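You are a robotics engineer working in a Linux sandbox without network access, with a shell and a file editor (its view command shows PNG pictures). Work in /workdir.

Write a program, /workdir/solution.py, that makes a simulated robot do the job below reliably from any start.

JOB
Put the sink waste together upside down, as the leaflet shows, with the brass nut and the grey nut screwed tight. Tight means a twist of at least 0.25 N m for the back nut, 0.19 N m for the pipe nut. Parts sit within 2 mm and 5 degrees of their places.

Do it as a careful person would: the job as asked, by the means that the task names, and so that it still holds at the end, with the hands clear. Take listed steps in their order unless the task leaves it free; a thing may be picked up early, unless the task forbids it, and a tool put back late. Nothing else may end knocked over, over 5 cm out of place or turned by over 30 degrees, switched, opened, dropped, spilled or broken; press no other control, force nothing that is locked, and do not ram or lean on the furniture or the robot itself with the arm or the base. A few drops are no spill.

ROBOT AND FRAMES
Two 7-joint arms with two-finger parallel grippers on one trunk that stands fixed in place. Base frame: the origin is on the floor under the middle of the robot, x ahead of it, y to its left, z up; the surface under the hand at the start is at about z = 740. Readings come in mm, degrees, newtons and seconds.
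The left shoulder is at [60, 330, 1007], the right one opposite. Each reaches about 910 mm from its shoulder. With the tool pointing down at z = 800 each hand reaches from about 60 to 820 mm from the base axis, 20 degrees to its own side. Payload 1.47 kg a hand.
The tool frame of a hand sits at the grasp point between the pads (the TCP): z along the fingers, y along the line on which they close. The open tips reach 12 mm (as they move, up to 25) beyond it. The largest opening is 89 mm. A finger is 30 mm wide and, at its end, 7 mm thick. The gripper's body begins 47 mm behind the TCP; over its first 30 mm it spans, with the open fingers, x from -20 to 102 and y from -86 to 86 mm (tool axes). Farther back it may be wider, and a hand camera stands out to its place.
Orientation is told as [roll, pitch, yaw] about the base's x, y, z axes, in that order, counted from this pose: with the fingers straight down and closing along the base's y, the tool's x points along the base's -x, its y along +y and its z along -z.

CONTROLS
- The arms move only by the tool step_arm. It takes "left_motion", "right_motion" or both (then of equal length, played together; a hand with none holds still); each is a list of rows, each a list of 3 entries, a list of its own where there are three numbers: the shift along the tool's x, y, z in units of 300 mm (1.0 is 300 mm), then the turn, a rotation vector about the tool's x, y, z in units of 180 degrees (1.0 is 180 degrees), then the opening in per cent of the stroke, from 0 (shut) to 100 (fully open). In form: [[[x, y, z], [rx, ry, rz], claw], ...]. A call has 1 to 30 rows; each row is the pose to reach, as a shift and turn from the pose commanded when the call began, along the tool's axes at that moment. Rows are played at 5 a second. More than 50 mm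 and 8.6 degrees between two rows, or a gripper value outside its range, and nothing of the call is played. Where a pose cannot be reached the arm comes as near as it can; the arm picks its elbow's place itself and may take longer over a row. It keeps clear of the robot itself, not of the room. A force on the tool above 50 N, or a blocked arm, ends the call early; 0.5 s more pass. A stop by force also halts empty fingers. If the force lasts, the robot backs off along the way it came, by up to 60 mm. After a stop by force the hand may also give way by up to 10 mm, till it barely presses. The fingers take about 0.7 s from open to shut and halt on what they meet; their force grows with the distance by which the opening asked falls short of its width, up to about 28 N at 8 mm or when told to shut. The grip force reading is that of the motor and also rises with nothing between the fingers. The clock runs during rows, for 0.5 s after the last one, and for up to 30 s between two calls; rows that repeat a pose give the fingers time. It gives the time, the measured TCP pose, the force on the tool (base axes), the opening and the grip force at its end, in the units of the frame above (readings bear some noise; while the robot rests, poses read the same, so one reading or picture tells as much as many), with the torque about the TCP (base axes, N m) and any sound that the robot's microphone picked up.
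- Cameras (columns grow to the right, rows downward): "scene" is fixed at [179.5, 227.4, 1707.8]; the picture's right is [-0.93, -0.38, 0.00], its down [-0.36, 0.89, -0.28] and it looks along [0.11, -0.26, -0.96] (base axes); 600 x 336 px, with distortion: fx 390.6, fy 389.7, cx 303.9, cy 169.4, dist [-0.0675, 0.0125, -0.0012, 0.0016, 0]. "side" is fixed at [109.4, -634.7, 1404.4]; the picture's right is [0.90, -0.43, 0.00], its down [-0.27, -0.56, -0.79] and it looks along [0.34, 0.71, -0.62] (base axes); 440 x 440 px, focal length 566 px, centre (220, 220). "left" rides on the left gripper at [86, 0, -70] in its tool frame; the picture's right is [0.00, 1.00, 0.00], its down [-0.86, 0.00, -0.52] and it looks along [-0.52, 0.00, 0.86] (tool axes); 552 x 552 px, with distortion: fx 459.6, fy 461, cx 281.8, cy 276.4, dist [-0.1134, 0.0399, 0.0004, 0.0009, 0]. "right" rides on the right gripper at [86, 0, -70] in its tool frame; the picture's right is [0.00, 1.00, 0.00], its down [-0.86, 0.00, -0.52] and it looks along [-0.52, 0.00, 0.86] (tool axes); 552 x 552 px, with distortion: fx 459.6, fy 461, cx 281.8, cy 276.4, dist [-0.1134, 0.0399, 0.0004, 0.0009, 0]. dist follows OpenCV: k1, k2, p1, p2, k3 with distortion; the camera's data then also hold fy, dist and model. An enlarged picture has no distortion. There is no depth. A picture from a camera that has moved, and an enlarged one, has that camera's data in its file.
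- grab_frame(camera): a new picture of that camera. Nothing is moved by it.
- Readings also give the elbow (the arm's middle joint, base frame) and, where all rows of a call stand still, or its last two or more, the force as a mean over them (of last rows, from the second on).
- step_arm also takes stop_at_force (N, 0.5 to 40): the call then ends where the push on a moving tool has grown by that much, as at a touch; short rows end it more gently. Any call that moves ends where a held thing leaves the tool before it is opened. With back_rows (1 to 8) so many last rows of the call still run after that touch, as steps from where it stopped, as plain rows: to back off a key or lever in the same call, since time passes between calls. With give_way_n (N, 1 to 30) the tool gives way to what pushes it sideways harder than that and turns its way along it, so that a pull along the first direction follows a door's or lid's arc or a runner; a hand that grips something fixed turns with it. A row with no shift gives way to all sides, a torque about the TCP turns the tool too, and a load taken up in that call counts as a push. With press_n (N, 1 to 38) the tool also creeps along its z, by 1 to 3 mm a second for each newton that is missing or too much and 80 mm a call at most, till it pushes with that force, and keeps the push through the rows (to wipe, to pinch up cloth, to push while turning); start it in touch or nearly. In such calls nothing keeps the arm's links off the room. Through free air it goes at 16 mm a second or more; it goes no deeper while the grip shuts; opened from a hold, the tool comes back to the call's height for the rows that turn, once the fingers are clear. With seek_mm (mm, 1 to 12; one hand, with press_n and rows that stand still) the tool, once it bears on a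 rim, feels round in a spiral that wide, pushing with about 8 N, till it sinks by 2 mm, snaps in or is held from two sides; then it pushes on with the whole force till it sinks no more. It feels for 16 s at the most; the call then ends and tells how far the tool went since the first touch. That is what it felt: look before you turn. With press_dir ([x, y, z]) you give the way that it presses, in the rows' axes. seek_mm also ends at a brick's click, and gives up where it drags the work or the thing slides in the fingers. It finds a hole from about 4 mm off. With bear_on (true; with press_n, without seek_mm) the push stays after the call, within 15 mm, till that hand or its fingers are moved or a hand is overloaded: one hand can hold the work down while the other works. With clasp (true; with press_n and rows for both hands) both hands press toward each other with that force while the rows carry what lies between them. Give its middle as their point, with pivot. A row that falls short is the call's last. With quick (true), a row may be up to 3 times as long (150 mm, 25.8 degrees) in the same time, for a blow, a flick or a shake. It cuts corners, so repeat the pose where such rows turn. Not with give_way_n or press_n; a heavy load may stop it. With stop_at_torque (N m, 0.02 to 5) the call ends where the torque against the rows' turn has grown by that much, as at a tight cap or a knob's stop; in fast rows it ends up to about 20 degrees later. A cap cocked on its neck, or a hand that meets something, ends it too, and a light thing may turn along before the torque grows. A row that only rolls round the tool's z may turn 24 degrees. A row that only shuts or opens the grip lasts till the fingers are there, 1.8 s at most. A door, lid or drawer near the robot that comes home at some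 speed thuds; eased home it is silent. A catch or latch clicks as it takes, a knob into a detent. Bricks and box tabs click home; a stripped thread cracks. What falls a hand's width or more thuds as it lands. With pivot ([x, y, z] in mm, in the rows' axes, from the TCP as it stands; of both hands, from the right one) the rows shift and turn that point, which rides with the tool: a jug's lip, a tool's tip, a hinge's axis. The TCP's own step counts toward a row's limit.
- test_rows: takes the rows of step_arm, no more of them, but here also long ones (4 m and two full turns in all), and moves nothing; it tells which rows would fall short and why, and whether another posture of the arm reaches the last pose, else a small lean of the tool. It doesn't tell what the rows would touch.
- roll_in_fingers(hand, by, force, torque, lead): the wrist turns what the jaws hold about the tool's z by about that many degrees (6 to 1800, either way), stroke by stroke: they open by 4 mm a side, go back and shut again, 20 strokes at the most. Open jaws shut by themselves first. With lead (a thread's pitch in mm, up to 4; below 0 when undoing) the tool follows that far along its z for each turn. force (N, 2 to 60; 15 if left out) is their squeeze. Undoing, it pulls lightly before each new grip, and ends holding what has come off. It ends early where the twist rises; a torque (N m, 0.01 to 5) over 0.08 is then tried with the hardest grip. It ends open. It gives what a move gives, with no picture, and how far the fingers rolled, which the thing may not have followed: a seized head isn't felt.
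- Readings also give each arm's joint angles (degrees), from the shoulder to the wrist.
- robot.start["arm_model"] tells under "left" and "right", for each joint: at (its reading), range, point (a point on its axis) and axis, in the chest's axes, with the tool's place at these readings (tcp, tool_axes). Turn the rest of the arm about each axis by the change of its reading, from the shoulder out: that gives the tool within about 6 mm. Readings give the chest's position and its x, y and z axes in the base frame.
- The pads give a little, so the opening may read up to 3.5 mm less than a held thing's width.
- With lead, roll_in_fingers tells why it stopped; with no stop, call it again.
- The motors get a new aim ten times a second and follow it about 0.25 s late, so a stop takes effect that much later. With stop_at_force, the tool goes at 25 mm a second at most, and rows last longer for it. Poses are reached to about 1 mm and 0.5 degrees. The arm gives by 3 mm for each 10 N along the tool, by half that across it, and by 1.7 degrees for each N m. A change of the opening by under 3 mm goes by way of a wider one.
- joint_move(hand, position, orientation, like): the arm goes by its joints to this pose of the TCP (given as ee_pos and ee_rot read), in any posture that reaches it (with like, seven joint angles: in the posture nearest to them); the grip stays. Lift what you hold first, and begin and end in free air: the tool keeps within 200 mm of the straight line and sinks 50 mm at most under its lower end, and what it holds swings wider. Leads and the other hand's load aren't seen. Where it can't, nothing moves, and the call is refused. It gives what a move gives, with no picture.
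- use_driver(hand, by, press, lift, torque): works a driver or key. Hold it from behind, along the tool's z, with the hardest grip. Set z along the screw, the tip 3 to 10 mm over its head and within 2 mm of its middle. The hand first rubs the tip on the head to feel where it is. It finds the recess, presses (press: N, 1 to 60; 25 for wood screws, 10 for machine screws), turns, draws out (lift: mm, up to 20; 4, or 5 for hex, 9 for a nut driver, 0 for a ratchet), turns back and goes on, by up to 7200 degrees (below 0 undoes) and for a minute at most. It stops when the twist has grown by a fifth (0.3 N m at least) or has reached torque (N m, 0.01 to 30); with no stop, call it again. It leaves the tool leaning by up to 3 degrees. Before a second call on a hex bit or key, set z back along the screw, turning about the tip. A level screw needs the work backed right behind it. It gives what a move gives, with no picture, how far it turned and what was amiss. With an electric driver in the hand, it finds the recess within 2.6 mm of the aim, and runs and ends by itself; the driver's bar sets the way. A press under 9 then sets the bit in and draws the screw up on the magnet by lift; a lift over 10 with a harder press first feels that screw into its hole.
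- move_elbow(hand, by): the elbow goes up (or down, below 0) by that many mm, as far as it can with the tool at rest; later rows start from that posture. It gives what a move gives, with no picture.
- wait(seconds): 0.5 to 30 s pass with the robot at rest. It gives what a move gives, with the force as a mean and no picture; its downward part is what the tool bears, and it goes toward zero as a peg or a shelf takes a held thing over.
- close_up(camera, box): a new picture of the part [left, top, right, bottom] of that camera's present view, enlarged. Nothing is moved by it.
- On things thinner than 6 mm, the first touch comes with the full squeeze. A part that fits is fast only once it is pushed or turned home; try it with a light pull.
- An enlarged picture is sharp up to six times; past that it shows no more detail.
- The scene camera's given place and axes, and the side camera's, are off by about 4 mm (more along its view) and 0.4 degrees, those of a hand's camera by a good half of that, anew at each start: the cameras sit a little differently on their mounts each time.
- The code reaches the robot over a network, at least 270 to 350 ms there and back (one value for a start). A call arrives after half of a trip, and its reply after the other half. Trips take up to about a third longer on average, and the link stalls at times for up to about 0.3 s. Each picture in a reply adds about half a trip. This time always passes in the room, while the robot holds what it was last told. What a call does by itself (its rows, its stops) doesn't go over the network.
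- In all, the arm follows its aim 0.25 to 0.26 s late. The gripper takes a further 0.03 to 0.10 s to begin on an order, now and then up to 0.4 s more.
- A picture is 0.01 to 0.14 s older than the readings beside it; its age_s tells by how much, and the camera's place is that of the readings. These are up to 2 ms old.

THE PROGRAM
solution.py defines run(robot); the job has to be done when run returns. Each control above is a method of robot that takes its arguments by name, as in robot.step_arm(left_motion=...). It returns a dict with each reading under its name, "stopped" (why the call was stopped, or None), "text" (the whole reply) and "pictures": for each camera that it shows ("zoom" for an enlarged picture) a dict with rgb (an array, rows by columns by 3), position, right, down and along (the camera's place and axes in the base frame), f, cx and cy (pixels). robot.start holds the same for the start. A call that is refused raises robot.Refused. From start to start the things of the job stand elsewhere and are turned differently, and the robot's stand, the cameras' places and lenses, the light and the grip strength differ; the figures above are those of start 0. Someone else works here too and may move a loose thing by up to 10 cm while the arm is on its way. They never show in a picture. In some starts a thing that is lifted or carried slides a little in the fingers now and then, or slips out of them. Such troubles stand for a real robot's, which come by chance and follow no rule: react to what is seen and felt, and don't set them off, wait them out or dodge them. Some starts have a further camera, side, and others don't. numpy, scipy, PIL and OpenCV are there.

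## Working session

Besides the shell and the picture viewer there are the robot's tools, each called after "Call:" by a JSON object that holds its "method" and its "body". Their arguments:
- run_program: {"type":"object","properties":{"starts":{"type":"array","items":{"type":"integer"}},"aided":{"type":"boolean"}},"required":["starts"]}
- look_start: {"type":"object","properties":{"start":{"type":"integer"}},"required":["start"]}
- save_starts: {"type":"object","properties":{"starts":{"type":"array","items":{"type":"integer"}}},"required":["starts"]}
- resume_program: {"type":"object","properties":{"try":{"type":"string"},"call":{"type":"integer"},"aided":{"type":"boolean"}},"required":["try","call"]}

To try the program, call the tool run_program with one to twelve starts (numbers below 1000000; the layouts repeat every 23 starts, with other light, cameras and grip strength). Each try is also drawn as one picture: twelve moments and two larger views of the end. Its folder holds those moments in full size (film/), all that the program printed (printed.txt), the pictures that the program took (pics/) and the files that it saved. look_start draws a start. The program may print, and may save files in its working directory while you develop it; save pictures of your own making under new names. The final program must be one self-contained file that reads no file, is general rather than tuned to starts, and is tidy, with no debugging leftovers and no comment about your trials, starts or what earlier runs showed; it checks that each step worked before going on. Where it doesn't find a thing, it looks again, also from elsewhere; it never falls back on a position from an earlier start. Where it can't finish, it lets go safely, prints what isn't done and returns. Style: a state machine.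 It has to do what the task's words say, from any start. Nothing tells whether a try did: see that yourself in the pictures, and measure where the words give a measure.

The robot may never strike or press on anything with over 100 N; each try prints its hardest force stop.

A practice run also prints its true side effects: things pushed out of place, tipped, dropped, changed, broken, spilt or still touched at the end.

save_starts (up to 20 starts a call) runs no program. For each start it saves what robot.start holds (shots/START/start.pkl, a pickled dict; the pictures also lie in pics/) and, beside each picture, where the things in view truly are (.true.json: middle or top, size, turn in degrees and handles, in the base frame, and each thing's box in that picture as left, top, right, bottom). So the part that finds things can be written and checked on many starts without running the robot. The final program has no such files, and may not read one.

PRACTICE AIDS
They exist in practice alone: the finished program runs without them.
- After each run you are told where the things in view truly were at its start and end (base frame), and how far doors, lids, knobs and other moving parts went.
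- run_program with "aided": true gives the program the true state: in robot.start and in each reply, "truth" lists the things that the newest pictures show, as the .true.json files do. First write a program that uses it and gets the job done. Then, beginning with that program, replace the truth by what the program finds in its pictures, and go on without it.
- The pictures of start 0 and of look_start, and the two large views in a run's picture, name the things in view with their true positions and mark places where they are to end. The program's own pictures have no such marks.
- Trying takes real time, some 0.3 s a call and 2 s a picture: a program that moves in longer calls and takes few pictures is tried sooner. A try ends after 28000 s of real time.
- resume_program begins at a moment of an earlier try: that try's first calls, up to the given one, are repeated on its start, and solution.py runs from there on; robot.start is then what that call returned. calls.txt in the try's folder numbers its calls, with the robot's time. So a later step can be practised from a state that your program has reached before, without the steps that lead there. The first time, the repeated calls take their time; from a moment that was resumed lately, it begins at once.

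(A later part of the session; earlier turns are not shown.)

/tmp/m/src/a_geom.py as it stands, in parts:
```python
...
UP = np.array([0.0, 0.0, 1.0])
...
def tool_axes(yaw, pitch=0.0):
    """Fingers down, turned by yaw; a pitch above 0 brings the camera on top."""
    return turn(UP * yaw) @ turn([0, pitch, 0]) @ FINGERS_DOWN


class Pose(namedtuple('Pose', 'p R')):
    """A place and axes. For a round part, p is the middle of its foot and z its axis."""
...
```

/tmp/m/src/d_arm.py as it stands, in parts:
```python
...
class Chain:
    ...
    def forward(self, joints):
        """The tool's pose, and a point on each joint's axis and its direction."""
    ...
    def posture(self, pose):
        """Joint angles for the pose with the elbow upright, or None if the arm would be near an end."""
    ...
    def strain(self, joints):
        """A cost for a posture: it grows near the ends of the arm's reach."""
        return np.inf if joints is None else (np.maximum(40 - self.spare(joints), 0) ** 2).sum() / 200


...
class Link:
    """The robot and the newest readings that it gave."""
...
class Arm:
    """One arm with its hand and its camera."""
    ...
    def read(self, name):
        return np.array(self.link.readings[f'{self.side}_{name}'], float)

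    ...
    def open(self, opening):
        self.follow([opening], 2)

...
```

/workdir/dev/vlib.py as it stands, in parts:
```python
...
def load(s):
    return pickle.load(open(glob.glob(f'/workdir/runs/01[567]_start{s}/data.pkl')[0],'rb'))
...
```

```bash
cd /workdir; for s in 97 107; do echo == $s; grep -n -A14 "refused" runs/033_start$s/printed.txt | cut -c1-200 | grep -v "^--" | tail -32; grep -n "SEE" runs/033_start$s/printed.txt | awk 'NR>12 && NR<34' | cut -c1-120; done; ls runs/033_start97 | head -20; grep -n "joint_move" runs/033_start97/calls.txt | tail -5 | cut -c1-300
```

```text
== 97
343:Setback: joint_move was refused: it found no way there; nothing moved
344-STATE recover cone seal t782.2 cpu115
345-STATE find_stack cone seal t782.2 cpu115
346-      l joint0 t786.4 [421.5, 11.1, 973.1] [-0.1, 31.2, 29.8] F [-0.2, -0.1, -0.1] T [-0.03, 0.0, 0.0] g 88.8 0.1 q [27, 13, 1, 100, 26, 83, -128]   
347-    SEE v62 back nut 0.78 [383.6 -11.8 767.6] tilt 0.0 err [-0.4  0.2  0.6] tilt 0
348-STATE check cone seal t786.4 cpu115
349-      l step_7 t790.5 [350.5, -10.4, 946.0] [0.0, -0.1, 0.0] F [-0.2, -0.2, 0.5] T [0.0, -0.02, -0.01] g 88.8 0.1 q [38, -2, 11, 123, 0, 59, -130]   
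350-    SEE v63 cone seal 0.00 None None 
351-STATE approach cone seal t790.5 cpu116
352-      l step_11 t794.3 [272.3, -184.2, 934.3] [-6.9, -12.6, 28.6] F [-1.2, -0.2, 0.0] T [-0.01, -0.03, 0.01] g 88.8 0.1 q [54, 15, 20, 105, -22, 57, -66]  ['left hand out of reach, approached as f
353-      l step_5 t799.7 [266.5, -183.0, 829.5] [-6.9, -12.6, 28.5] F [0.7, -0.1, 0.1] T [0.0, -0.03, -0.01] g 57.9 0.1 q [55, 24, 18, 111, -30, 44, -58]   _force=10.00
354-      l step_3 t801.1 [265.2, -196.1, 814.1] [-8.0, -13.2, 31.0] F [-0.12, -0.24, -0.4] T [0.03, 0.01, 0.01] g 57.9 0.0 q [57, 27, 16, 109, -32, 44, -53]   
355-    SEE v64 cone seal 0.89 [ 267.5 -197.4  752. ] tilt 15.3 err [-0.5  0.6  0. ] tilt 15
356-STATE grasp cone seal t801.1 cpu117
357-      l step_4 t804.4 [264.4, -197.6, 800.9] [-8.0, -13.2, 31.0] F [-0.5, 0.8, -0.1] T [0.0, -0.02, -0.01] g 57.9 0.0 q [60, 29, 14, 108, -32, 42, -53]   
41:    SEE v14 sink waste 0.67 [379.5  -6.7 766.7] tilt 0.0 err [-0.5  3.3 -4.3] tilt 0
48:    SEE v18 fibre washer 0.79 [334.4 175.1 758.1] tilt 0.8 err [-0.6  0.1  0.1] tilt 0
49:    SEE v19 back nut 0.76 [379.5  85.1 756. ] tilt 2.0 err [-0.5  0.1  1. ] tilt 0
50:    SEE v20 collar seal 0.78 [295.6   5.8 754.7] tilt 0.3 err [-0.4 -0.2 -0.3] tilt 0
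51:    SEE v21 rubber washer 0.71 [429.6 175.2 758. ] tilt 0.6 err [-0.4  0.2 -0. ] tilt 0
53:    SEE v23 tail pipe 0.29 [547.7 124.3 794. ] tilt 32.1 err [318.7 233.3   7. ] tilt 0
54:    SEE v24 tail pipe 0.30 [555.8  79.  795.3] tilt 14.0 err [326.8 188.    8.3] tilt 0
56:    SEE v26 cone seal 0.84 [ 270.  -197.   752.9] tilt 15.5 err [1.  1.  0.9] tilt 16
57:    SEE v27 trap nut 0.72 [ 416.1 -183.1  760.8] tilt 0.7 err [0.1 1.9 2.8] tilt 0
58:    SEE v28 pipe nut 0.79 [483.6 -96.1 761.4] tilt 17.6 err [-0.4  0.9  1.4] tilt 18
59:    SEE v29 tail pipe 0.26 [ 554.8 -111.4  798.2] tilt 29.0 err [325.8  -2.4  11.2] tilt 0
60:    SEE v30 tail pipe 0.47 [ 561.9 -154.   793.8] tilt 28.2 err [332.9 -45.    6.8] tilt 0
61:    SEE v31 tail pipe 0.24 [525.4 145.6 763.1] tilt 95.6 err [296.4 254.6 -23.9] tilt 0
64:    SEE v33 tail pipe 0.68 [ 228.3 -109.   787.3] tilt 0.3 err [-0.7 -0.   0.3] tilt 0
72:    SEE v36 rubber washer 0.80 [428.9 175.2 758.1] tilt 0.2 err [-1.1  0.2  0.1] tilt 0
80:    SEE v37 rubber washer 0.78 [368.1 -20.6 816.4] tilt 0.3 err [-0.9  0.4 -0.6] tilt 0
81:    SEE v37 sink waste 0.66 [379.2  -9.8 771. ] tilt 0.0 err [-0.8  0.2  0. ] tilt 0
93:    SEE v38 rubber washer 0.68 [380.9 -13.9 752.5] tilt 0.7 err [-0.1  0.1 -0.5] tilt 0
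100:    SEE v39 fibre washer 0.81 [334.3 175.5 758.1] tilt 0.2 err [-0.7  0.5  0.1] tilt 0
107:    SEE v40 fibre washer 0.83 [390.9  -4.1 817.3] tilt 0.2 err [-0.1  0.9  0.3] tilt 0
108:    SEE v40 sink waste 0.76 [380.8 -12.6 771. ] tilt 0.0 err [-0.2  0.4  0. ] tilt 0
== 107
173:Setback: joint_move was refused: it found no way there; nothing moved
174-STATE recover collar seal t388.6 cpu77
175-STATE find_stack collar seal t388.6 cpu77
176-      r step_10 t392.0 [375.9, -39.6, 973.9] [-0.1, 30.9, -90.0] F [0.1, 0.3, 0.3] T [0.0, 0.01, 0.01] g 88.8 0.1 q [43, -19, -10, 142, 33, 43, -78]   
177-    SEE v47 back nut 0.80 [381.   -7.5 769.1] tilt 0.0 err [ 1.  -0.5  2.1] tilt 0
178-STATE check collar seal t392.0 cpu78
179-      r step_5 t395.6 [382.0, 5.6, 884.9] [0.1, 0.0, -89.6] F [0.3, 0.6, 0.3] T [0.03, -0.03, -0.01] g 88.8 0.0 q [43, 4, 2, 125, 0, 49, -44]   
180-    SEE v48 collar seal 0.00 None None 
181-STATE approach collar seal t395.6 cpu79
182-      r step_13 t401.5 [231.4, 216.6, 869.6] [-0.3, 0.1, -89.6] F [-0.5, -1.1, 0.6] T [-0.01, 0.02, 0.03] g 56.8 0.1 q [61, 25, 13, 99, -6, 55, -13]   
183-      r step_4 t405.5 [230.4, 217.9, 797.3] [-0.3, 0.1, -89.6] F [-0.5, 0.1, -0.5] T [0.0, -0.01, -0.01] g 56.8 0.0 q [63, 32, 10, 102, -7, 45, -13]   _force=10.00
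184-    SEE v49 collar seal 0.81 [229.8 217.1 748.1] tilt 0.2 err [-0.2  0.1  1.1] tilt 0
185-STATE grasp collar seal t405.5 cpu80
186-      r step_4 t407.9 [229.6, 217.0, 783.6] [0.2, 0.0, -90.2] F [-0.1, -0.2, -0.6] T [-0.01, -0.02, 0.02] g 56.8 0.1 q [64, 33, 9, 103, -8, 44, -11]   
187-      r step_5 t409.9 [230.2, 216.3, 772.6] [0.2, 0.0, -90.2] F [0.0, 0.1, 0.2] T [0.03, 0.0, -0.01] g 56.8 0.1 q [64, 34, 9, 103, -8, 42, -11]   _force=6.00
224:Setback: joint_move was refused: it found no way there; nothing moved
225-STATE recover pipe nut t466.4 cpu89
226-STATE find_stack pipe nut t466.4 cpu89
227-      l joint0 t470.2 [379.3, 29.5, 974.4] [0.0, 31.1, 90.2] F [0.7, 0.6, 0.3] T [-0.03, 0.02, -0.01] g 88.9 0.0 q [33, -17, 0, 140, 37, 44, -80]   
228-    SEE v56 back nut 0.78 [381.7  -6.9 767.9] tilt 0.0 err [0.7 0.1 0.9] tilt 0
229-STATE check pipe nut t470.2 cpu90
230-      l step_7 t474.2 [366.6, -34.3, 930.6] [0.0, 0.0, 60.1] F [-0.9, -0.5, 0.0] T [-0.02, -0.01, 0.02] g 88.9 0.0 q [37, 3, 12, 119, 0, 57, -69]   
231-    SEE v57 pipe nut 0.27 [381.1  -6.7 801.8] tilt 4.2 err [144.1 225.3  48.8] tilt 0
232-STATE approach pipe nut t474.2 cpu91
233-      l step_12 t479.6 [240.4, -225.2, 923.7] [-0.1, 0.0, 89.3] F [0.1, -0.3, -0.6] T [0.01, 0.01, 0.0] g 88.9 0.1 q [56, 24, 18, 92, -8, 64, -13]  ['left hand out of reach, approached as far as t
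234-      l step_5 t484.9 [240.6, -226.1, 819.1] [0.0, 0.0, 89.2] F [-0.4, -0.2, 0.9] T [-0.03, 0.02, -0.03] g 68.8 0.1 q [57, 32, 17, 98, -12, 50, -11]   _force=10.00
235-      l step_3 t486.4 [238.4, -231.3, 806.6] [0.0, 0.0, 90.1] F [0.19, -0.13, 0.19] T [0.02, 0.0, 0.01] g 68.8 0.0 q [58, 34, 16, 97, -12, 49, -9]   
236-    SEE v58 pipe nut 0.81 [ 237.9 -232.1  753.2] tilt 0.4 err [ 0.9 -0.1  0.2] tilt 0
237-STATE grasp pipe nut t486.4 cpu93
238-      l step_4 t488.8 [238.1, -233.0, 792.1] [0.0, 0.0, 90.1] F [-0.1, 0.0, 0.2] T [-0.01, -0.01, 0.0] g 68.8 0.1 q [58, 36, 16, 97, -13, 47, -9]   
40:    SEE v14 sink waste 0.75 [381.1  -9.3 770.8] tilt 0.0 err [ 1.1  0.7 -0.2] tilt 0
47:    SEE v18 fibre washer 0.82 [336.  175.4 758.5] tilt 2.2 err [1.  0.4 0.5] tilt 0
48:    SEE v19 back nut 0.79 [265.2  53.2 752.7] tilt 8.5 err [ 1.2  0.2 -0.3] tilt 10
49:    SEE v20 collar seal 0.83 [230.6 217.7 746.8] tilt 1.0 err [ 0.6  0.7 -0.2] tilt 0
50:    SEE v21 rubber washer 0.83 [431.1 175.4 758.6] tilt 0.6 err [1.1 0.4 0.6] tilt 0
51:    SEE v22 pipe nut 0.28 [429.9 175.1 751.3] tilt 1.7 err [192.9 407.1  -1.7] tilt 0
52:    SEE v23 pipe nut 0.26 [425.6 169.3 771.8] tilt 16.9 err [188.6 401.3  18.8] tilt 0
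53:    SEE v24 tail pipe 0.33 [224.  146.6 780. ] tilt 89.0 err [-254.   225.6  -15. ] tilt 0
55:    SEE v26 tail pipe 0.27 [526.3 222.3 769.2] tilt 96.5 err [ 48.3 301.3 -25.8] tilt 0
58:    SEE v28 cone seal 0.91 [268.9 -72.5 752.2] tilt 14.2 err [0.9 0.5 0.2] tilt 15
59:    SEE v29 trap nut 0.78 [ 459.8 -164.9  759.2] tilt 0.3 err [0.8 1.1 1.2] tilt 0
60:    SEE v30 tail pipe 0.84 [478.8 -78.6 795.2] tilt 0.1 err [0.8 0.4 0.2] tilt 0
63:    SEE v33 pipe nut 0.76 [ 238.  -231.8  754. ] tilt 0.8 err [1.  0.2 1. ] tilt 0
68:    SEE v35 rubber washer 0.84 [430.8 175.5 758.2] tilt 0.1 err [0.8 0.5 0.2] tilt 0
75:    SEE v36 rubber washer 0.72 [382.2 -23.9 817.5] tilt 0.9 err [ 0.2  0.1 -0.5] tilt 1
76:    SEE v36 sink waste 0.73 [381.6  -9.5 770.8] tilt 0.0 err [ 0.6  0.5 -0.2] tilt 0
84:    SEE v37 rubber washer 0.71 [381.5  -8.8 753. ] tilt 0.5 err [0.5 0.2 0. ] tilt 0
91:    SEE v38 fibre washer 0.80 [335.9 175.3 758.4] tilt 0.1 err [-0.1  0.3  0.4] tilt 0
99:    SEE v39 fibre washer 0.79 [380.6   7.3 816.4] tilt 0.1 err [-0.4  0.3  0.4] tilt 0
100:    SEE v39 sink waste 0.70 [380.8  -9.7 771.3] tilt 0.0 err [-0.2  0.3  0.3] tilt 0
107:    SEE v40 fibre washer 0.80 [381.   -9.7 758.3] tilt 0.3 err [-0.   0.3  0.3] tilt 0
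calls.txt
film
film.png
pics
printed.txt
solution.py
v001.pkl
v002.fit
v002.pkl
v003.fit
v003.pkl
v004.fit
v004.pkl
v005.fit
v005.pkl
v006.fit
v006.pkl
v007.fit
v007.pkl
v008.fit
121:121 298.5 s joint_move
176:176 463.8 s joint_move
289:289 782.2 s joint_move
290:290 786.4 s joint_move
325:325 869.5 s joint_move
```

```bash
cd /workdir; cat runs/03[0-3]*/printed.txt | grep joint0 | sed -e 's/.*joint0 t[0-9.]* \(\[[^]]*\]\).* q \[\([-0-9]*\), \([-0-9]*\), \([-0-9]*\), \([-0-9]*\).*/\2 \3 \4 \5 \1/' | sort -n | tail -15; cat runs/033*/printed.txt | grep -i "out of reach" | cut -c1-330 | head -20; python - <<'E'
import pickle,numpy as np
s=pickle.load(open('/workdir/shots/0/start.pkl','rb'))
print(s['arm_model']['left']['range'])
E
```

```text
59 -6 2 133 [377.6, 42.3, 969.4]
59 22 1 96 [334.6, 174.7, 910.6]
59 22 2 96 [335.8, 174.1, 911.3]
59 23 1 95 [335.7, 175.1, 911.2]
59 23 1 96 [335.9, 175.6, 910.5]
61 -16 3 144 [328.7, 29.9, 969.7]
61 18 2 94 [311.3, -175.4, 966.4]
61 2 -1 118 [369.3, -65.4, 960.5]
63 0 -6 119 [406.8, -3.8, 973.7]
64 -10 0 135 [228.0, -99.3, 925.1]
67 28 0 82 [363.7, -57.5, 970.1]
68 11 3 112 [269.3, -164.3, 923.9]
69 19 1 93 [246.1, -205.5, 964.0]
69 26 1 107 [419.3, 29.7, 1005.6]
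73 10 0 106 [269.7, -171.1, 967.2]
      l step_12 t479.6 [240.4, -225.2, 923.7] [-0.1, 0.0, 89.3] F [0.1, -0.3, -0.6] T [0.01, 0.01, 0.0] g 88.9 0.1 q [56, 24, 18, 92, -8, 64, -13]  ['left hand out of reach, approached as far as the arm can: row 8 (row 8: the arm would meet the other arm; short by 6.0 mm and 1.0 degrees)'] 
      l step_11 t794.3 [272.3, -184.2, 934.3] [-6.9, -12.6, 28.6] F [-1.2, -0.2, 0.0] T [-0.01, -0.03, 0.01] g 88.8 0.1 q [54, 15, 20, 105, -22, 57, -66]  ['left hand out of reach, approached as far as the arm can: row 7 (row 7: the arm would meet the other arm; short by 15.0 mm and 2.0 degrees)'] 
      l step_19 t811.5 [261.7, -197.3, 906.0] [-7.3, -13.6, 30.9] F [1.5, -0.8, 0.1] T [-0.02, 0.01, 0.01] g 41.0 28.3 q [57, 19, 18, 104, -25, 56, -60]  ['left hand out of reach, approached as far as the arm can: row 5 (row 5: the arm would meet the other arm; short by 3.0 mm and 0.0 degrees)'] 
      l step_23 t510.1 [389.6, 93.5, 931.2] [62.2, -22.9, -57.3] F [0.0, 0.4, -1.0] T [0.0, 0.0, 0.01] g 31.2 27.5 q [-21, -81, 91, 153, 35, 29, 175]  ["left hand out of reach, approached as far as the arm can: row 13 (row 13: the arm would meet the robot's body; short by 8.0 mm and 7.0 degrees)"] 
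      l step_12 t513.1 [391.2, 88.9, 919.5] [67.0, -34.9, -52.5] F [0.2, 0.5, -0.6] T [-0.03, 0.03, 0.0] g 31.2 27.0 q [-20, -115, 97, 147, 62, 52, 175]  ['left hand out of reach, approached as far as the arm can: row 3 (row 3: joint 2, 7 at its end (1 is at the shoulder); short by 10.0 mm and 9.0 degrees)'] 
      l step_11 t514.1 [392.1, 88.4, 919.6] [66.4, -34.9, -52.1] F [1.7, 0.1, -0.8] T [0.03, 0.0, -0.02] g 31.2 27.2 q [-20, -115, 97, 147, 62, 52, 175]  ['left hand out of reach, approached as far as the arm can: row 1 (row 1: joint 2, 7 at its end (1 is at the shoulder); short by 8.0 mm and 7.0 degrees)'] 
      l step_11 t515.1 [393.0, 88.1, 920.3] [66.6, -35.4, -52.2] F [1.0, 0.1, 0.4] T [0.01, -0.01, 0.03] g 31.2 27.2 q [-20, -115, 97, 147, 63, 51, 175]  ['left hand out of reach, approached as far as the arm can: row 1 (row 1: joint 2, 7 at its end (1 is at the shoulder); short by 8.0 mm and 7.0 degrees)'] 
      l step_4 t516.6 [393.2, 89.1, 929.2] [66.5, -35.4, -52.1] F [-0.3, 0.2, 0.1] T [-0.01, -0.04, -0.02] g 31.2 27.2 q [-21, -115, 95, 147, 62, 51, 174]  ["left hand out of reach, approached as far as the arm can: row 1 (row 1: the arm would meet the robot's body; short by 7.0 mm and 0.0 degrees)"] 
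[[-175.0, 175.0], [-116.0, 118.0], [-175.0, 175.0], [-3.0, 181.0], [-175.0, 175.0], [-95.0, 178.0], [-175.0, 175.0]]
```

```bash
cd /workdir; cat > /tmp/t1.py <<'E'
import glob,pickle
exec(''.join(open(f).read() for f in sorted(glob.glob('/workdir/src/[a-f]_*.py'))))
np.set_printoptions(precision=1,suppress=True,linewidth=200)
class R: start=pickle.load(open('/workdir/shots/0/start.pkl','rb'))
link=Link(R); arms=[Arm(link,s) for s in ('left','right')]
for p in [(238,-232,775),(265,-196,775),(230,-150,775),(230,-60,775)]:
  for a in arms:
    for dz in (0,120,200):
      t=Pose(np.array(p,float)+UP*dz,tool_axes(90)); q=a.chain.posture(t); print(p,a.side,dz,q,a.chain.strain(q))
a=arms[1]; q=a.chain.posture(a.home); print(q,a.chain.forward(q)[1])
E
python /tmp/t1.py
```

```text
(238, -232, 775) left 0 [ 72.4  36.7   0.   98.5   0.   44.8 -17.6] 0.0
(238, -232, 775) left 120 [ 72.4  26.6   0.   93.4   0.   60.1 -17.6] 0.0
(238, -232, 775) left 200 [ 72.4  23.1   0.   85.2   0.   71.6 -17.6] 0.0
(238, -232, 775) right 0 None inf
(238, -232, 775) right 120 None inf
(238, -232, 775) right 200 [ 28.8 -58.8   0.  158.6   0.   80.2 118.8] 1.5502979239900325
(265, -196, 775) left 0 [ 68.7  32.5   0.  105.8   0.   41.7 -21.3] 0.0
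(265, -196, 775) left 120 [ 68.7  21.8   0.  100.5   0.   57.7 -21.3] 0.0
(265, -196, 775) left 200 [ 68.7  18.    0.   92.6   0.   69.4 -21.3] 0.0
(265, -196, 775) right 0 None inf
(265, -196, 775) right 120 [ 33.1 -43.4   0.  165.1   0.   58.3 123.2] 2.911637961763278
(265, -196, 775) right 200 [ 33.1 -48.1   0.  154.1   0.   74.  123.2] 0.861122210826589
(230, -150, 775) left 0 [ 70.5  24.3   0.  119.5   0.   36.2 -19.5] 0.07217092698640877
(230, -150, 775) left 120 [ 70.5  11.9   0.  114.6   0.   53.6 -19.5] 0.0
(230, -150, 775) left 200 [ 70.5   7.2   0.  106.9   0.   65.8 -19.5] 0.0
(230, -150, 775) right 0 None inf
(230, -150, 775) right 120 [ 46.6 -42.6   0.  164.7   0.   57.9 136.6] 2.827316933918646
(230, -150, 775) right 200 [ 46.6 -47.4   0.  153.8   0.   73.6 136.6] 0.8295328168822559
(230, -60, 775) left 0 [ 66.4  12.3   0.  138.3   0.   29.4 -23.6] 0.5594102056662009
(230, -60, 775) left 120 [ 66.4  -3.    0.  132.9   0.   50.  -23.6] 0.0
(230, -60, 775) left 200 [ 66.4  -8.6   0.  125.    0.   63.6 -23.6] 0.0
(230, -60, 775) right 0 [ 57.8  -3.9   0.  159.8  -0.   24.  147.8] 3.8634681945377043
(230, -60, 775) right 120 [ 57.8 -24.3   0.  153.    0.   51.2 147.8] 1.5443704517597558
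(230, -60, 775) right 200 [ 57.8 -30.2   0.  143.6   0.   66.6 147.8] 0.8544196882202568
[-38.4 -33.5   0.  128.7   0.   84.9 -38.4] [[  60.1 -330.  1007. ]
 [  60.1 -330.  1007. ]
 [ -66.7 -229.5 1251.3]
 [ -32.4 -256.7 1280.3]
 [ 240.4 -472.8 1326.8]
 [ 240.4 -472.8 1326.8]
 [ 300.  -520.  1229.8]]
```

```bash
cd /workdir; for s in 97 107 101 104 96; do echo == $s; sed -n '/STATE grasp cone/,$p' runs/033_start$s/printed.txt | grep -v "^ *$" | cut -c1-190 | head -42; done
```

```text
== 97
STATE grasp cone seal t801.1 cpu117
      l step_4 t804.4 [264.4, -197.6, 800.9] [-8.0, -13.2, 31.0] F [-0.5, 0.8, -0.1] T [0.0, -0.02, -0.01] g 57.9 0.0 q [60, 29, 14, 108, -32, 42, -53]   
      l step_8 t806.8 [261.7, -198.1, 771.1] [-7.4, -13.7, 30.8] F [0.3, -0.4, -0.6] T [-0.03, 0.0, -0.02] g 57.9 0.0 q [61, 32, 12, 108, -34, 40, -51]   _force=6.00
      l step_3 t809.0 [261.8, -198.1, 771.4] [-7.4, -13.6, 30.8] F [0.21, -0.12, 0.09] T [-0.01, 0.02, 0.02] g 41.0 28.0 q [61, 32, 12, 108, -34, 40, -51]   
STATE align cone seal t809.0 cpu117
      l step_19 t811.5 [261.7, -197.3, 906.0] [-7.3, -13.6, 30.9] F [1.5, -0.8, 0.1] T [-0.02, 0.01, 0.01] g 41.0 28.3 q [57, 19, 18, 104, -25, 56, -60]  ['left hand out of reach, approached
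      l step_14 t815.2 [384.9, -14.1, 937.9] [0.2, -0.2, 119.6] F [0.37, -0.09, -0.36] T [-0.03, 0.0, 0.0] g 41.0 27.6 q [41, 2, 5, 118, 0, 58, -13]   
    SEE v65 cone seal 0.84 [383.2 -13.3 918.3] tilt 3.0 err [-0.8 -0.3  0.3] tilt 3
    SEE v65 tail pipe 0.64 [383.9 -12.4 843.6] tilt 0.0 err [-1.1 -0.4  0.6] tilt 0
STATE insert cone seal t815.2 cpu117
      l step_4 t817.7 [385.1, -12.8, 920.7] [3.4, -0.2, 119.9] F [1.0, 0.0, 0.3] T [-0.02, 0.02, -0.02] g 41.0 27.9 q [40, 4, 4, 119, 3, 57, -16]   
      l step_25 t823.5 [386.1, -13.1, 865.9] [2.9, -0.3, 119.4] F [0.7, 0.4, 0.4] T [0.03, 0.02, 0.0] g 41.0 27.7 q [40, 8, 5, 123, 2, 48, -16]   _force=7.00
      l step_3 t825.3 [386.0, -13.1, 866.1] [2.9, -0.3, 119.4] F [0.1, -0.28, 0.03] T [-0.03, -0.02, 0.01] g 57.7 0.1 q [40, 8, 5, 123, 2, 48, -16]   
STATE check cone seal t825.3 cpu117
      l step_12 t829.1 [383.7, -47.5, 945.8] [-0.2, 0.1, 89.9] F [0.25, -0.12, -0.25] T [0.01, 0.04, -0.04] g 88.7 0.1 q [41, 6, 8, 113, -1, 60, -39]   
    SEE v66 cone seal 0.75 [384.6 -12.  844.9] tilt 4.5 err [-0.4 -0.  -0.1] tilt 5
STATE approach cone seal t829.1 cpu118
      l step_13 t835.5 [383.0, -15.2, 916.9] [-0.1, -4.3, 23.8] F [0.5, 0.6, 0.0] T [0.05, 0.04, -0.02] g 57.7 0.1 q [37, 2, 11, 122, -5, 53, -104]   
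      l step_2 t837.4 [383.1, -15.3, 897.3] [-0.1, -4.3, 23.8] F [0.2, -0.2, -0.1] T [-0.01, -0.03, -0.02] g 57.7 0.1 q [37, 4, 11, 124, -6, 50, -103]   _force=10.00
      l step_3 t838.9 [383.4, -12.3, 897.6] [-0.1, -4.3, 23.8] F [-0.01, 0.03, 0.15] T [0.02, 0.02, -0.02] g 57.7 0.0 q [37, 4, 11, 124, -6, 50, -103]   
    SEE v67 cone seal 0.69 [385.  -12.2 844.9] tilt 5.3 err [-0.  -0.2 -0.1] tilt 5
STATE grasp cone seal t838.9 cpu120
      l step_4 t842.3 [383.0, -13.6, 883.2] [-0.6, -5.4, 23.5] F [-0.2, 0.2, 0.2] T [0.0, 0.01, 0.0] g 57.7 0.0 q [37, 5, 11, 126, -8, 46, -102]   
      l step_6 t844.4 [382.9, -12.9, 865.7] [-0.5, -5.4, 23.5] F [-0.3, 0.2, 0.6] T [0.0, -0.02, 0.01] g 57.7 0.0 q [37, 6, 11, 127, -9, 44, -101]   _force=6.00
      l step_3 t846.7 [383.0, -12.9, 865.9] [-0.6, -5.4, 23.5] F [0.22, 0.05, -0.06] T [0.02, -0.02, 0.01] g 41.4 27.8 q [37, 6, 11, 127, -9, 44, -101]   
STATE align cone seal t846.7 cpu120
      l step_6 t849.4 [397.2, -5.6, 958.2] [-0.6, -0.2, 23.3] F [0.4, 0.5, 0.6] T [-0.02, 0.05, 0.0] g 41.0 27.8 q [34, 1, 10, 117, 0, 61, -111]   
    SEE v68 cone seal 0.84 [396.5  -5.7 937.3] tilt 0.6 err [-1.5  0.3  0.3] tilt 1
    SEE v68 tail pipe 0.66 [384.7 -11.6 844. ] tilt 0.0 err [-1.3 -0.6  1. ] tilt 0
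STATE insert cone seal t849.4 cpu121
      l step_6 t852.2 [386.3, -13.1, 922.7] [0.0, -0.5, 23.4] F [0.5, 0.3, -0.5] T [-0.01, -0.01, -0.01] g 41.0 27.2 q [35, 3, 11, 120, -1, 55, -109]   
      l step_29 t858.9 [383.9, -12.5, 858.9] [0.0, -0.5, 23.4] F [-0.2, 0.4, -0.2] T [0.04, -0.03, 0.01] g 41.0 27.6 q [35, 8, 11, 125, -3, 45, -107]   _force=7.00
      l step_3 t860.6 [383.8, -12.4, 858.8] [0.0, -0.5, 23.4] F [0.22, 0.11, 0.14] T [-0.01, -0.02, -0.02] g 58.3 0.0 q [35, 8, 11, 125, -3, 45, -107]   
STATE check cone seal t860.6 cpu121
      l step_11 t864.2 [349.7, -11.9, 945.7] [-0.1, -0.1, -0.1] F [-0.15, 0.04, -0.02] T [0.02, -0.03, 0.01] g 88.7 0.2 q [36, -2, 13, 123, 0, 58, -131]   
    SEE v69 cone seal 0.85 [383.1 -12.1 821. ] tilt 0.2 err [-0.9 -0.1  1. ] tilt 0
STATE finish cone seal t864.2 cpu122
      l step_3 t866.6 [349.9, -11.5, 956.8] [-0.1, -0.1, -0.1] F [-0.2, -0.09, 0.02] T [0.0, 0.02, -0.01] g 88.7 0.0 q [36, -3, 13, 122, 0, 60, -131]   
      l joint0 t869.5 [299.8, 519.9, 1080.2] [0.0, 0.3, -179.7] F [0.0, -0.3, 0.5] T [0.04, -0.02, 0.01] g 88.7 0.0 q [-37, -33, -1, 128, 0, 84, -37]   
The sink waste is put together, and both nuts are tight.
END t 869.5 stack 9 tight 2
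== 107
STATE grasp cone seal t752.9 cpu102
      l step_4 t755.3 [263.1, -72.8, 795.9] [0.0, 13.4, -180.0] F [0.6, -0.4, -0.5] T [-0.01, 0.05, -0.01] g 58.0 0.1 q [63, 11, 2, 136, -26, 29, 89]   
      l step_7 t757.5 [262.8, -72.3, 770.9] [-0.2, 13.2, 179.6] F [-0.2, -0.7, -0.5] T [0.01, 0.0, 0.0] g 57.5 0.1 q [64, 15, 1, 136, -29, 26, 91]   _force=6.00
      l step_3 t759.3 [263.0, -72.2, 771.0] [-0.2, 13.2, 179.6] F [0.01, 0.26, 0.0] T [-0.01, 0.0, 0.0] g 41.4 27.5 q [64, 15, 1, 136, -29, 26, 91]   
STATE align cone seal t759.3 cpu102
      l step_16 t763.8 [378.9, -18.0, 957.6] [-0.2, -0.3, -105.2] F [0.2, -0.6, -0.4] T [-0.01, -0.01, -0.01] g 41.4 28.3 q [50, 1, -3, 117, 0, 61, 121]   
    SEE v67 cone seal 0.88 [379.6 -17.8 939.1] tilt 3.1 err [0.6 1.2 0.1] tilt 3
    SEE v67 tail pipe 0.82 [382.8  -4.2 843.6] tilt 0.0 err [0.8 0.8 0.6] tilt 0
STATE insert cone seal t763.8 cpu103
      l step_7 t766.9 [381.1, -3.6, 919.4] [2.9, -0.8, -105.3] F [-0.7, 0.4, 0.0] T [0.0, -0.01, 0.02] g 41.4 27.6 q [49, 0, -3, 126, -1, 51, 121]   
      l step_25 t768.9 [382.4, -5.2, 916.1] [2.9, -0.8, -105.4] F [-1.2, 0.3, 1.0] T [0.01, -0.04, -0.02] g 41.4 28.0 q [49, 0, -3, 125, -1, 50, 121] STOP6 TOUCH  _force=7.00
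      l step_3 t770.3 [382.9, -4.7, 916.4] [2.9, -0.8, -105.3] F [-0.4, -0.7, 1.1] T [0.03, 0.01, 0.01] g 41.4 28.0 q [49, 0, -3, 125, -1, 50, 121]   
      l step_24 t772.2 [381.7, -5.6, 915.2] [2.9, -0.8, -105.4] F [0.5, -0.6, -0.1] T [-0.03, -0.02, -0.02] g 41.4 27.9 q [49, 0, -3, 126, -1, 50, 121] STOP5 TOUCH  _force=7.00
      l step_1 t782.5 [381.1, -4.8, 853.6] [0.9, -0.5, -106.4] F [-0.47, 1.16, 5.26] T [0.02, 0.03, -0.01] g 41.4 27.4 q [48, 7, -2, 128, 0, 43, 119] STOP1 it sank and bears again, or is hel
      l step_2 t783.7 [381.2, -4.9, 853.6] [0.9, -0.5, -106.4] F [0.5, 0.3, 0.9] T [0.02, 0.01, 0.01] g 41.4 28.2 q [48, 7, -2, 128, 0, 43, 119]   
      l step_3 t785.4 [381.2, -4.9, 853.6] [0.9, -0.5, -106.4] F [-0.11, 0.05, 0.0] T [-0.02, 0.05, 0.02] g 57.9 0.1 q [48, 7, -2, 128, 0, 43, 119]   
STATE check cone seal t785.4 cpu103
      l step_11 t789.0 [382.4, 28.9, 947.1] [0.1, 0.0, -89.9] F [-0.17, 0.04, 0.01] T [-0.01, 0.0, 0.0] g 88.3 0.0 q [46, -4, -3, 125, 0, 59, 133]   
    SEE v68 cone seal 0.82 [382.3  -4.8 835.3] tilt 5.3 err [0.3 0.2 0.3] tilt 6
STATE approach cone seal t789.0 cpu104
      l step_3 t793.5 [382.7, 29.1, 967.2] [0.1, 0.0, -89.9] F [-0.13, -0.17, -0.08] T [-0.01, 0.01, -0.01] g 88.3 0.0 q [46, -5, -2, 122, 0, 62, 133]   
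      l joint0 t797.7 [382.5, -7.2, 967.7] [0.0, -5.5, 101.3] F [-0.2, -0.2, 0.3] T [0.02, -0.01, -0.01] g 88.3 0.0 q [46, 3, 1, 112, -3, 69, -29]   
      l step_5 t799.8 [381.7, -7.2, 917.6] [0.0, -5.5, 101.4] F [0.3, -0.1, 0.1] T [-0.01, -0.03, -0.03] g 57.6 0.1 q [46, 5, 1, 117, -3, 61, -29]   
      l step_2 t802.1 [381.6, -7.2, 888.5] [0.0, -5.5, 101.4] F [-0.7, -0.1, 0.1] T [-0.01, -0.01, 0.02] g 57.6 0.0 q [46, 8, 1, 119, -3, 56, -28]   _force=10.00
    SEE v69 cone seal 0.83 [382.3  -5.2 835.2] tilt 5.9 err [ 0.3 -0.2  0.2] tilt 6
STATE approach cone seal t802.1 cpu106
      l step_8 t807.2 [382.0, -3.1, 917.0] [-0.1, 3.9, 97.8] F [0.2, -0.2, -0.7] T [0.04, 0.02, -0.01] g 57.6 0.2 q [43, 0, 1, 126, 3, 50, -39]   
      l step_2 t809.4 [382.7, -2.9, 887.7] [-0.1, 3.9, 97.8] F [-0.3, 0.0, -1.0] T [0.02, -0.02, 0.01] g 57.6 0.1 q [43, 2, 1, 128, 3, 45, -39]   _force=10.00
    SEE v70 cone seal 0.84 [382.1  -5.1 835.3] tilt 6.4 err [ 0.1 -0.1  0.3] tilt 6
STATE grasp cone seal t809.4 cpu108
      l step_4 t811.7 [381.3, -4.0, 874.9] [-0.1, 3.9, 97.8] F [0.3, 0.4, 0.4] T [0.0, 0.01, 0.02] g 57.6 0.1 q [43, 3, 1, 129, 3, 43, -39]   
      l step_6 t813.8 [381.1, -3.7, 854.5] [-0.5, 3.7, 97.8] F [0.1, -0.5, 0.6] T [-0.01, -0.05, -0.01] g 57.6 0.1 q [43, 5, 1, 131, 2, 39, -38]   _force=6.00
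      l step_3 t816.0 [381.4, -3.9, 854.9] [-0.4, 3.3, 97.7] F [0.14, 0.06, 0.0] T [0.02, -0.03, -0.02] g 41.7 28.1 q [43, 6, 1, 130, 2, 40, -38]   
STATE align cone seal t816.0 cpu108
      l step_8 t818.9 [382.7, -2.4, 938.0] [-0.1, 9.6, 82.7] F [-0.6, 0.1, 0.5] T [0.01, -0.03, 0.0] g 41.7 27.9 q [42, -3, 0, 127, 10, 50, -60]   
    SEE v71 cone seal 0.92 [382.8  -6.2 917.9] tilt 7.0 err [ 0.8 -0.2 -0.1] tilt 7
    SEE v71 tail pipe 0.25 [380.3  -4.8 846.7] tilt 0.0 err [ 4.3 -5.8  3.7] tilt 0
    SEE v71 tail pipe 0.23 [380.6  -3.2 843. ] tilt 0.0 err [ 4.6 -4.2  0. ] tilt 0
    SEE v71 tail pipe 0.24 [386.1  -4.  842.1] tilt 0.0 err [10.1 -5.  -0.9] tilt 0
    SEE v71 tail pipe 0.24 [385.9  -4.6 843. ] tilt 0.0 err [ 9.9 -5.6  0. ] tilt 0
    SEE v71 tail pipe 0.24 [382.1   0.1 842.7] tilt 0.0 err [ 6.1 -0.9 -0.3] tilt 0
    SEE v71 tail pipe 0.13 [387.2  -0.2 843. ] tilt 0.0 err [11.2 -1.2  0. ] tilt 0
== 101
STATE grasp cone seal t743.7 cpu114
      l step_4 t746.1 [364.9, -211.4, 790.4] [-0.2, 0.2, 75.1] F [-0.5, -0.5, -0.6] T [0.01, 0.03, -0.02] g 57.8 0.0 q [57, 40, 4, 88, -3, 50, -42]   
      l step_5 t748.0 [363.3, -209.3, 775.0] [0.2, 0.4, 74.6] F [-0.8, -0.1, 0.7] T [-0.01, 0.0, 0.01] g 57.8 0.1 q [57, 41, 4, 89, -3, 48, -42]   _force=6.00
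      l step_3 t749.6 [363.5, -209.4, 775.2] [0.4, -0.1, 74.6] F [0.06, -0.15, -0.13] T [0.01, 0.02, -0.01] g 41.3 23.8 q [57, 42, 4, 88, -3, 49, -42]   
STATE align cone seal t749.6 cpu114
      l step_13 t753.5 [386.9, 6.1, 957.5] [0.5, -0.2, 59.7] F [-0.1, -0.9, 0.5] T [-0.02, -0.01, 0.04] g 41.2 23.9 q [43, 0, 1, 119, 0, 61, -75]   
    SEE v65 cone seal 0.96 [386.6   5.1 937.9] tilt 1.2 err [-0.4 -0.9 -0.1] tilt 1
    SEE v65 tail pipe 0.85 [378.9  -8.4 843.4] tilt 0.0 err [-0.1 -1.4  0.4] tilt 0
STATE insert cone seal t753.5 cpu115
      l step_7 t756.5 [378.8, -7.2, 920.5] [-0.3, 0.9, 59.7] F [0.7, -0.5, -0.5] T [0.01, -0.05, 0.02] g 41.2 24.1 q [43, 1, 2, 123, 0, 54, -74]   
      l step_28 t763.0 [378.3, -7.0, 856.7] [0.1, 0.9, 59.7] F [0.0, 0.3, -1.4] T [-0.01, 0.01, -0.02] g 41.2 23.6 q [43, 7, 3, 127, 0, 44, -74]   _force=7.00
      l step_3 t765.0 [378.3, -7.1, 857.0] [0.1, 0.9, 59.7] F [0.15, 0.19, -0.15] T [-0.02, -0.02, 0.02] g 58.0 0.0 q [43, 7, 3, 127, 0, 44, -74]   
STATE check cone seal t765.0 cpu115
      l step_10 t768.5 [359.8, -36.1, 945.5] [0.0, 0.2, 59.7] F [0.11, -0.09, -0.16] T [0.01, -0.01, -0.03] g 89.0 0.1 q [44, 1, 6, 118, 0, 59, -69]   
    SEE v66 cone seal 0.82 [378.7  -9.3 823.2] tilt 3.5 err [-0.3 -1.3  3.2] tilt 0
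STATE shake_down cone seal t768.5 cpu116
      l step_8 t775.4 [357.9, -44.0, 891.8] [-0.3, -29.9, 60.1] F [0.17, 0.28, -0.05] T [-0.01, 0.01, -0.01] g 68.7 0.1 q [58, 18, 4, 107, -27, 73, -44]   
    SEE v67 tail pipe 0.82 [378.7  -8.3 843.4] tilt 0.0 err [-0.3 -1.3  0.4] tilt 0
      l step_6 t778.1 [374.1, -14.9, 874.9] [0.5, -30.1, 59.7] F [-0.4, -0.4, 0.4] T [-0.01, 0.01, 0.0] g 68.7 0.0 q [56, 16, 3, 112, -28, 69, -46]   
      l step_9 t780.8 [373.8, -15.6, 840.1] [-0.3, -30.0, 60.1] F [0.0, 0.1, -0.4] T [0.01, 0.0, -0.04] g 68.7 0.0 q [56, 19, 3, 114, -30, 64, -42]   _force=6.00
      l step_12 t784.6 [374.2, -15.7, 839.4] [-0.3, -30.0, 60.1] F [-0.13, 0.44, 0.44] T [-0.04, -0.01, -0.02] g 69.1 0.1 q [56, 19, 3, 114, -30, 64, -42]   
STATE check cone seal t784.6 cpu119
      l step_14 t788.8 [378.6, -41.7, 946.7] [0.1, 0.0, 89.9] F [-0.05, 0.09, 0.19] T [0.04, 0.0, 0.03] g 89.0 0.2 q [47, 4, 2, 114, 0, 60, -40]   
    SEE v68 cone seal 0.91 [379.   -9.2 821.7] tilt 0.6 err [-0.  -1.2  1.7] tilt 0
STATE finish cone seal t788.8 cpu119
      l step_3 t791.2 [378.4, -41.7, 956.3] [0.1, 0.0, 89.9] F [-0.03, 0.06, 0.09] T [-0.01, 0.01, 0.02] g 89.0 0.1 q [47, 4, 2, 113, 0, 62, -40]   
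      l joint0 t793.9 [299.5, 520.4, 1080.6] [0.1, 0.0, 179.9] F [0.0, -0.5, -0.4] T [-0.01, 0.02, -0.02] g 89.0 0.0 q [-37, -33, 0, 128, 0, 85, -38]   
The sink waste is put together, and both nuts are tight.
END t 793.9 stack 9 tight 2
== 104
STATE grasp cone seal t740.7 cpu114
      l step_4 t743.1 [287.4, 20.5, 792.0] [-0.1, -0.3, -165.1] F [0.2, 0.8, -0.5] T [-0.01, 0.01, 0.02] g 57.6 0.0 q [58, 3, -5, 146, 1, 30, 67]   
      l step_6 t745.2 [290.0, 19.1, 777.3] [0.3, 0.1, -165.1] F [0.3, -0.1, 0.8] T [-0.02, 0.02, 0.01] g 57.6 0.1 q [58, 6, -5, 146, 1, 26, 67]   _force=6.00
      l step_3 t747.0 [290.0, 19.5, 777.1] [0.1, 0.3, -165.1] F [-0.22, -0.13, -0.18] T [-0.01, 0.0, -0.01] g 41.0 27.0 q [58, 6, -5, 146, 0, 27, 68]   
STATE align cone seal t747.0 cpu114
      l step_12 t750.8 [377.5, -9.5, 938.4] [0.1, 0.4, -165.1] F [0.2, 0.5, -0.5] T [0.0, 0.01, -0.01] g 41.0 28.0 q [57, 0, -10, 121, 0, 57, 61]   
      l step_3 t752.2 [379.6, -10.6, 939.6] [0.1, 0.3, -165.1] F [0.31, -0.03, -0.22] T [0.0, -0.01, 0.0] g 41.0 27.7 q [57, 1, -10, 120, 0, 58, 61]   
    SEE v61 cone seal 0.87 [380.3  -9.8 918.6] tilt 0.6 err [0.3 1.2 0.6] tilt 1
    SEE v61 tail pipe 0.79 [379.6  -7.5 844.2] tilt 0.0 err [-0.4  0.5  1.2] tilt 0
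STATE insert cone seal t752.2 cpu115
      l step_4 t754.7 [379.9, -8.1, 923.5] [0.8, 0.3, -165.2] F [-0.3, -0.2, 0.3] T [0.0, 0.0, -0.04] g 41.0 27.3 q [57, 1, -10, 123, 0, 54, 61]   
      l step_29 t756.8 [379.7, -9.0, 918.6] [0.8, 0.3, -165.2] F [0.3, 0.1, 0.9] T [0.01, 0.01, 0.0] g 41.0 28.0 q [56, 1, -10, 123, 0, 54, 61] STOP6 TOUCH  _force=7.00
      l step_3 t758.2 [379.7, -8.9, 918.6] [0.8, 0.3, -165.2] F [-0.4, 1.6, 0.5] T [0.01, 0.02, -0.03] g 41.0 27.3 q [56, 1, -10, 123, 0, 54, 61]   
      l step_27 t764.5 [379.6, -7.7, 858.9] [0.8, 0.3, -165.2] F [-0.5, -0.9, 0.0] T [-0.02, 0.0, -0.01] g 41.0 27.9 q [56, 7, -9, 127, 1, 44, 59]   _force=7.00
      l step_3 t766.1 [379.6, -7.7, 858.9] [0.5, 0.7, -165.2] F [0.01, 0.0, 0.02] T [0.0, 0.0, -0.01] g 57.1 0.1 q [56, 7, -9, 127, 1, 44, 60]   
STATE check cone seal t766.1 cpu115
      l step_10 t769.4 [408.6, 9.7, 947.7] [-0.1, 0.2, -150.0] F [-0.23, 0.11, 0.25] T [-0.01, 0.02, -0.03] g 88.6 0.0 q [53, 1, -11, 118, 0, 60, 72]   
    SEE v62 cone seal 0.86 [379.1  -8.  833.5] tilt 2.3 err [-0.9  0.   1.5] tilt 4
STATE shake_down cone seal t769.4 cpu116
      l step_8 t776.4 [412.6, 14.1, 891.9] [-0.2, -29.7, -150.1] F [-0.02, -0.21, 0.28] T [0.01, -0.02, -0.01] g 68.5 0.0 q [42, 16, -12, 109, 30, 73, 45]   
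      l step_3 t777.9 [415.6, 13.7, 891.6] [-0.2, -29.7, -150.1] F [0.47, -0.2, -0.09] T [0.03, 0.01, -0.02] g 68.5 0.1 q [41, 17, -12, 109, 30, 73, 45]   
    SEE v63 tail pipe 0.71 [379.6  -7.6 843.8] tilt 0.0 err [-0.4  0.4  0.8] tilt 0
      l step_6 t780.6 [389.1, -3.7, 875.0] [0.0, -30.2, -149.7] F [-0.2, 0.1, 0.4] T [0.0, -0.01, 0.02] g 68.5 0.1 q [43, 16, -11, 113, 32, 68, 46]   
      l step_9 t783.2 [387.5, -1.5, 842.1] [-0.3, -29.7, -150.1] F [-0.2, -0.7, -0.9] T [0.04, 0.03, 0.02] g 68.5 0.2 q [43, 19, -10, 115, 33, 64, 43]   _force=6.00
      l step_12 t787.3 [387.6, -2.3, 841.5] [-0.3, -29.7, -150.1] F [-0.13, 0.13, 0.51] T [0.01, -0.04, 0.02] g 69.2 0.1 q [46, 19, -13, 115, 33, 65, 43]   
STATE check cone seal t787.3 cpu119
      l step_17 t792.1 [410.4, -24.0, 946.5] [-0.5, -0.2, 149.9] F [-0.1, 0.1, -0.16] T [-0.02, 0.01, -0.01] g 88.6 0.1 q [51, 6, -6, 112, 0, 61, 15]   
    SEE v64 cone seal 0.91 [379.7  -7.9 821.9] tilt 0.2 err [0.7 0.1 1.9] tilt 0
STATE finish cone seal t792.1 cpu120
      l step_3 t794.5 [409.9, -25.0, 956.7] [-0.5, -0.2, 150.0] F [-0.15, -0.31, 0.78] T [0.0, 0.01, 0.01] g 88.6 0.1 q [51, 6, -6, 111, 0, 62, 15]   
      l joint0 t797.4 [299.0, 520.3, 1079.5] [0.0, 0.3, -179.9] F [0.5, 0.1, 0.3] T [-0.01, -0.02, 0.0] g 88.6 0.2 q [-37, -33, 0, 128, 0, 84, -38]   
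The sink waste is put together, and both nuts are tight.
END t 797.4 stack 9 tight 2
== 96
```

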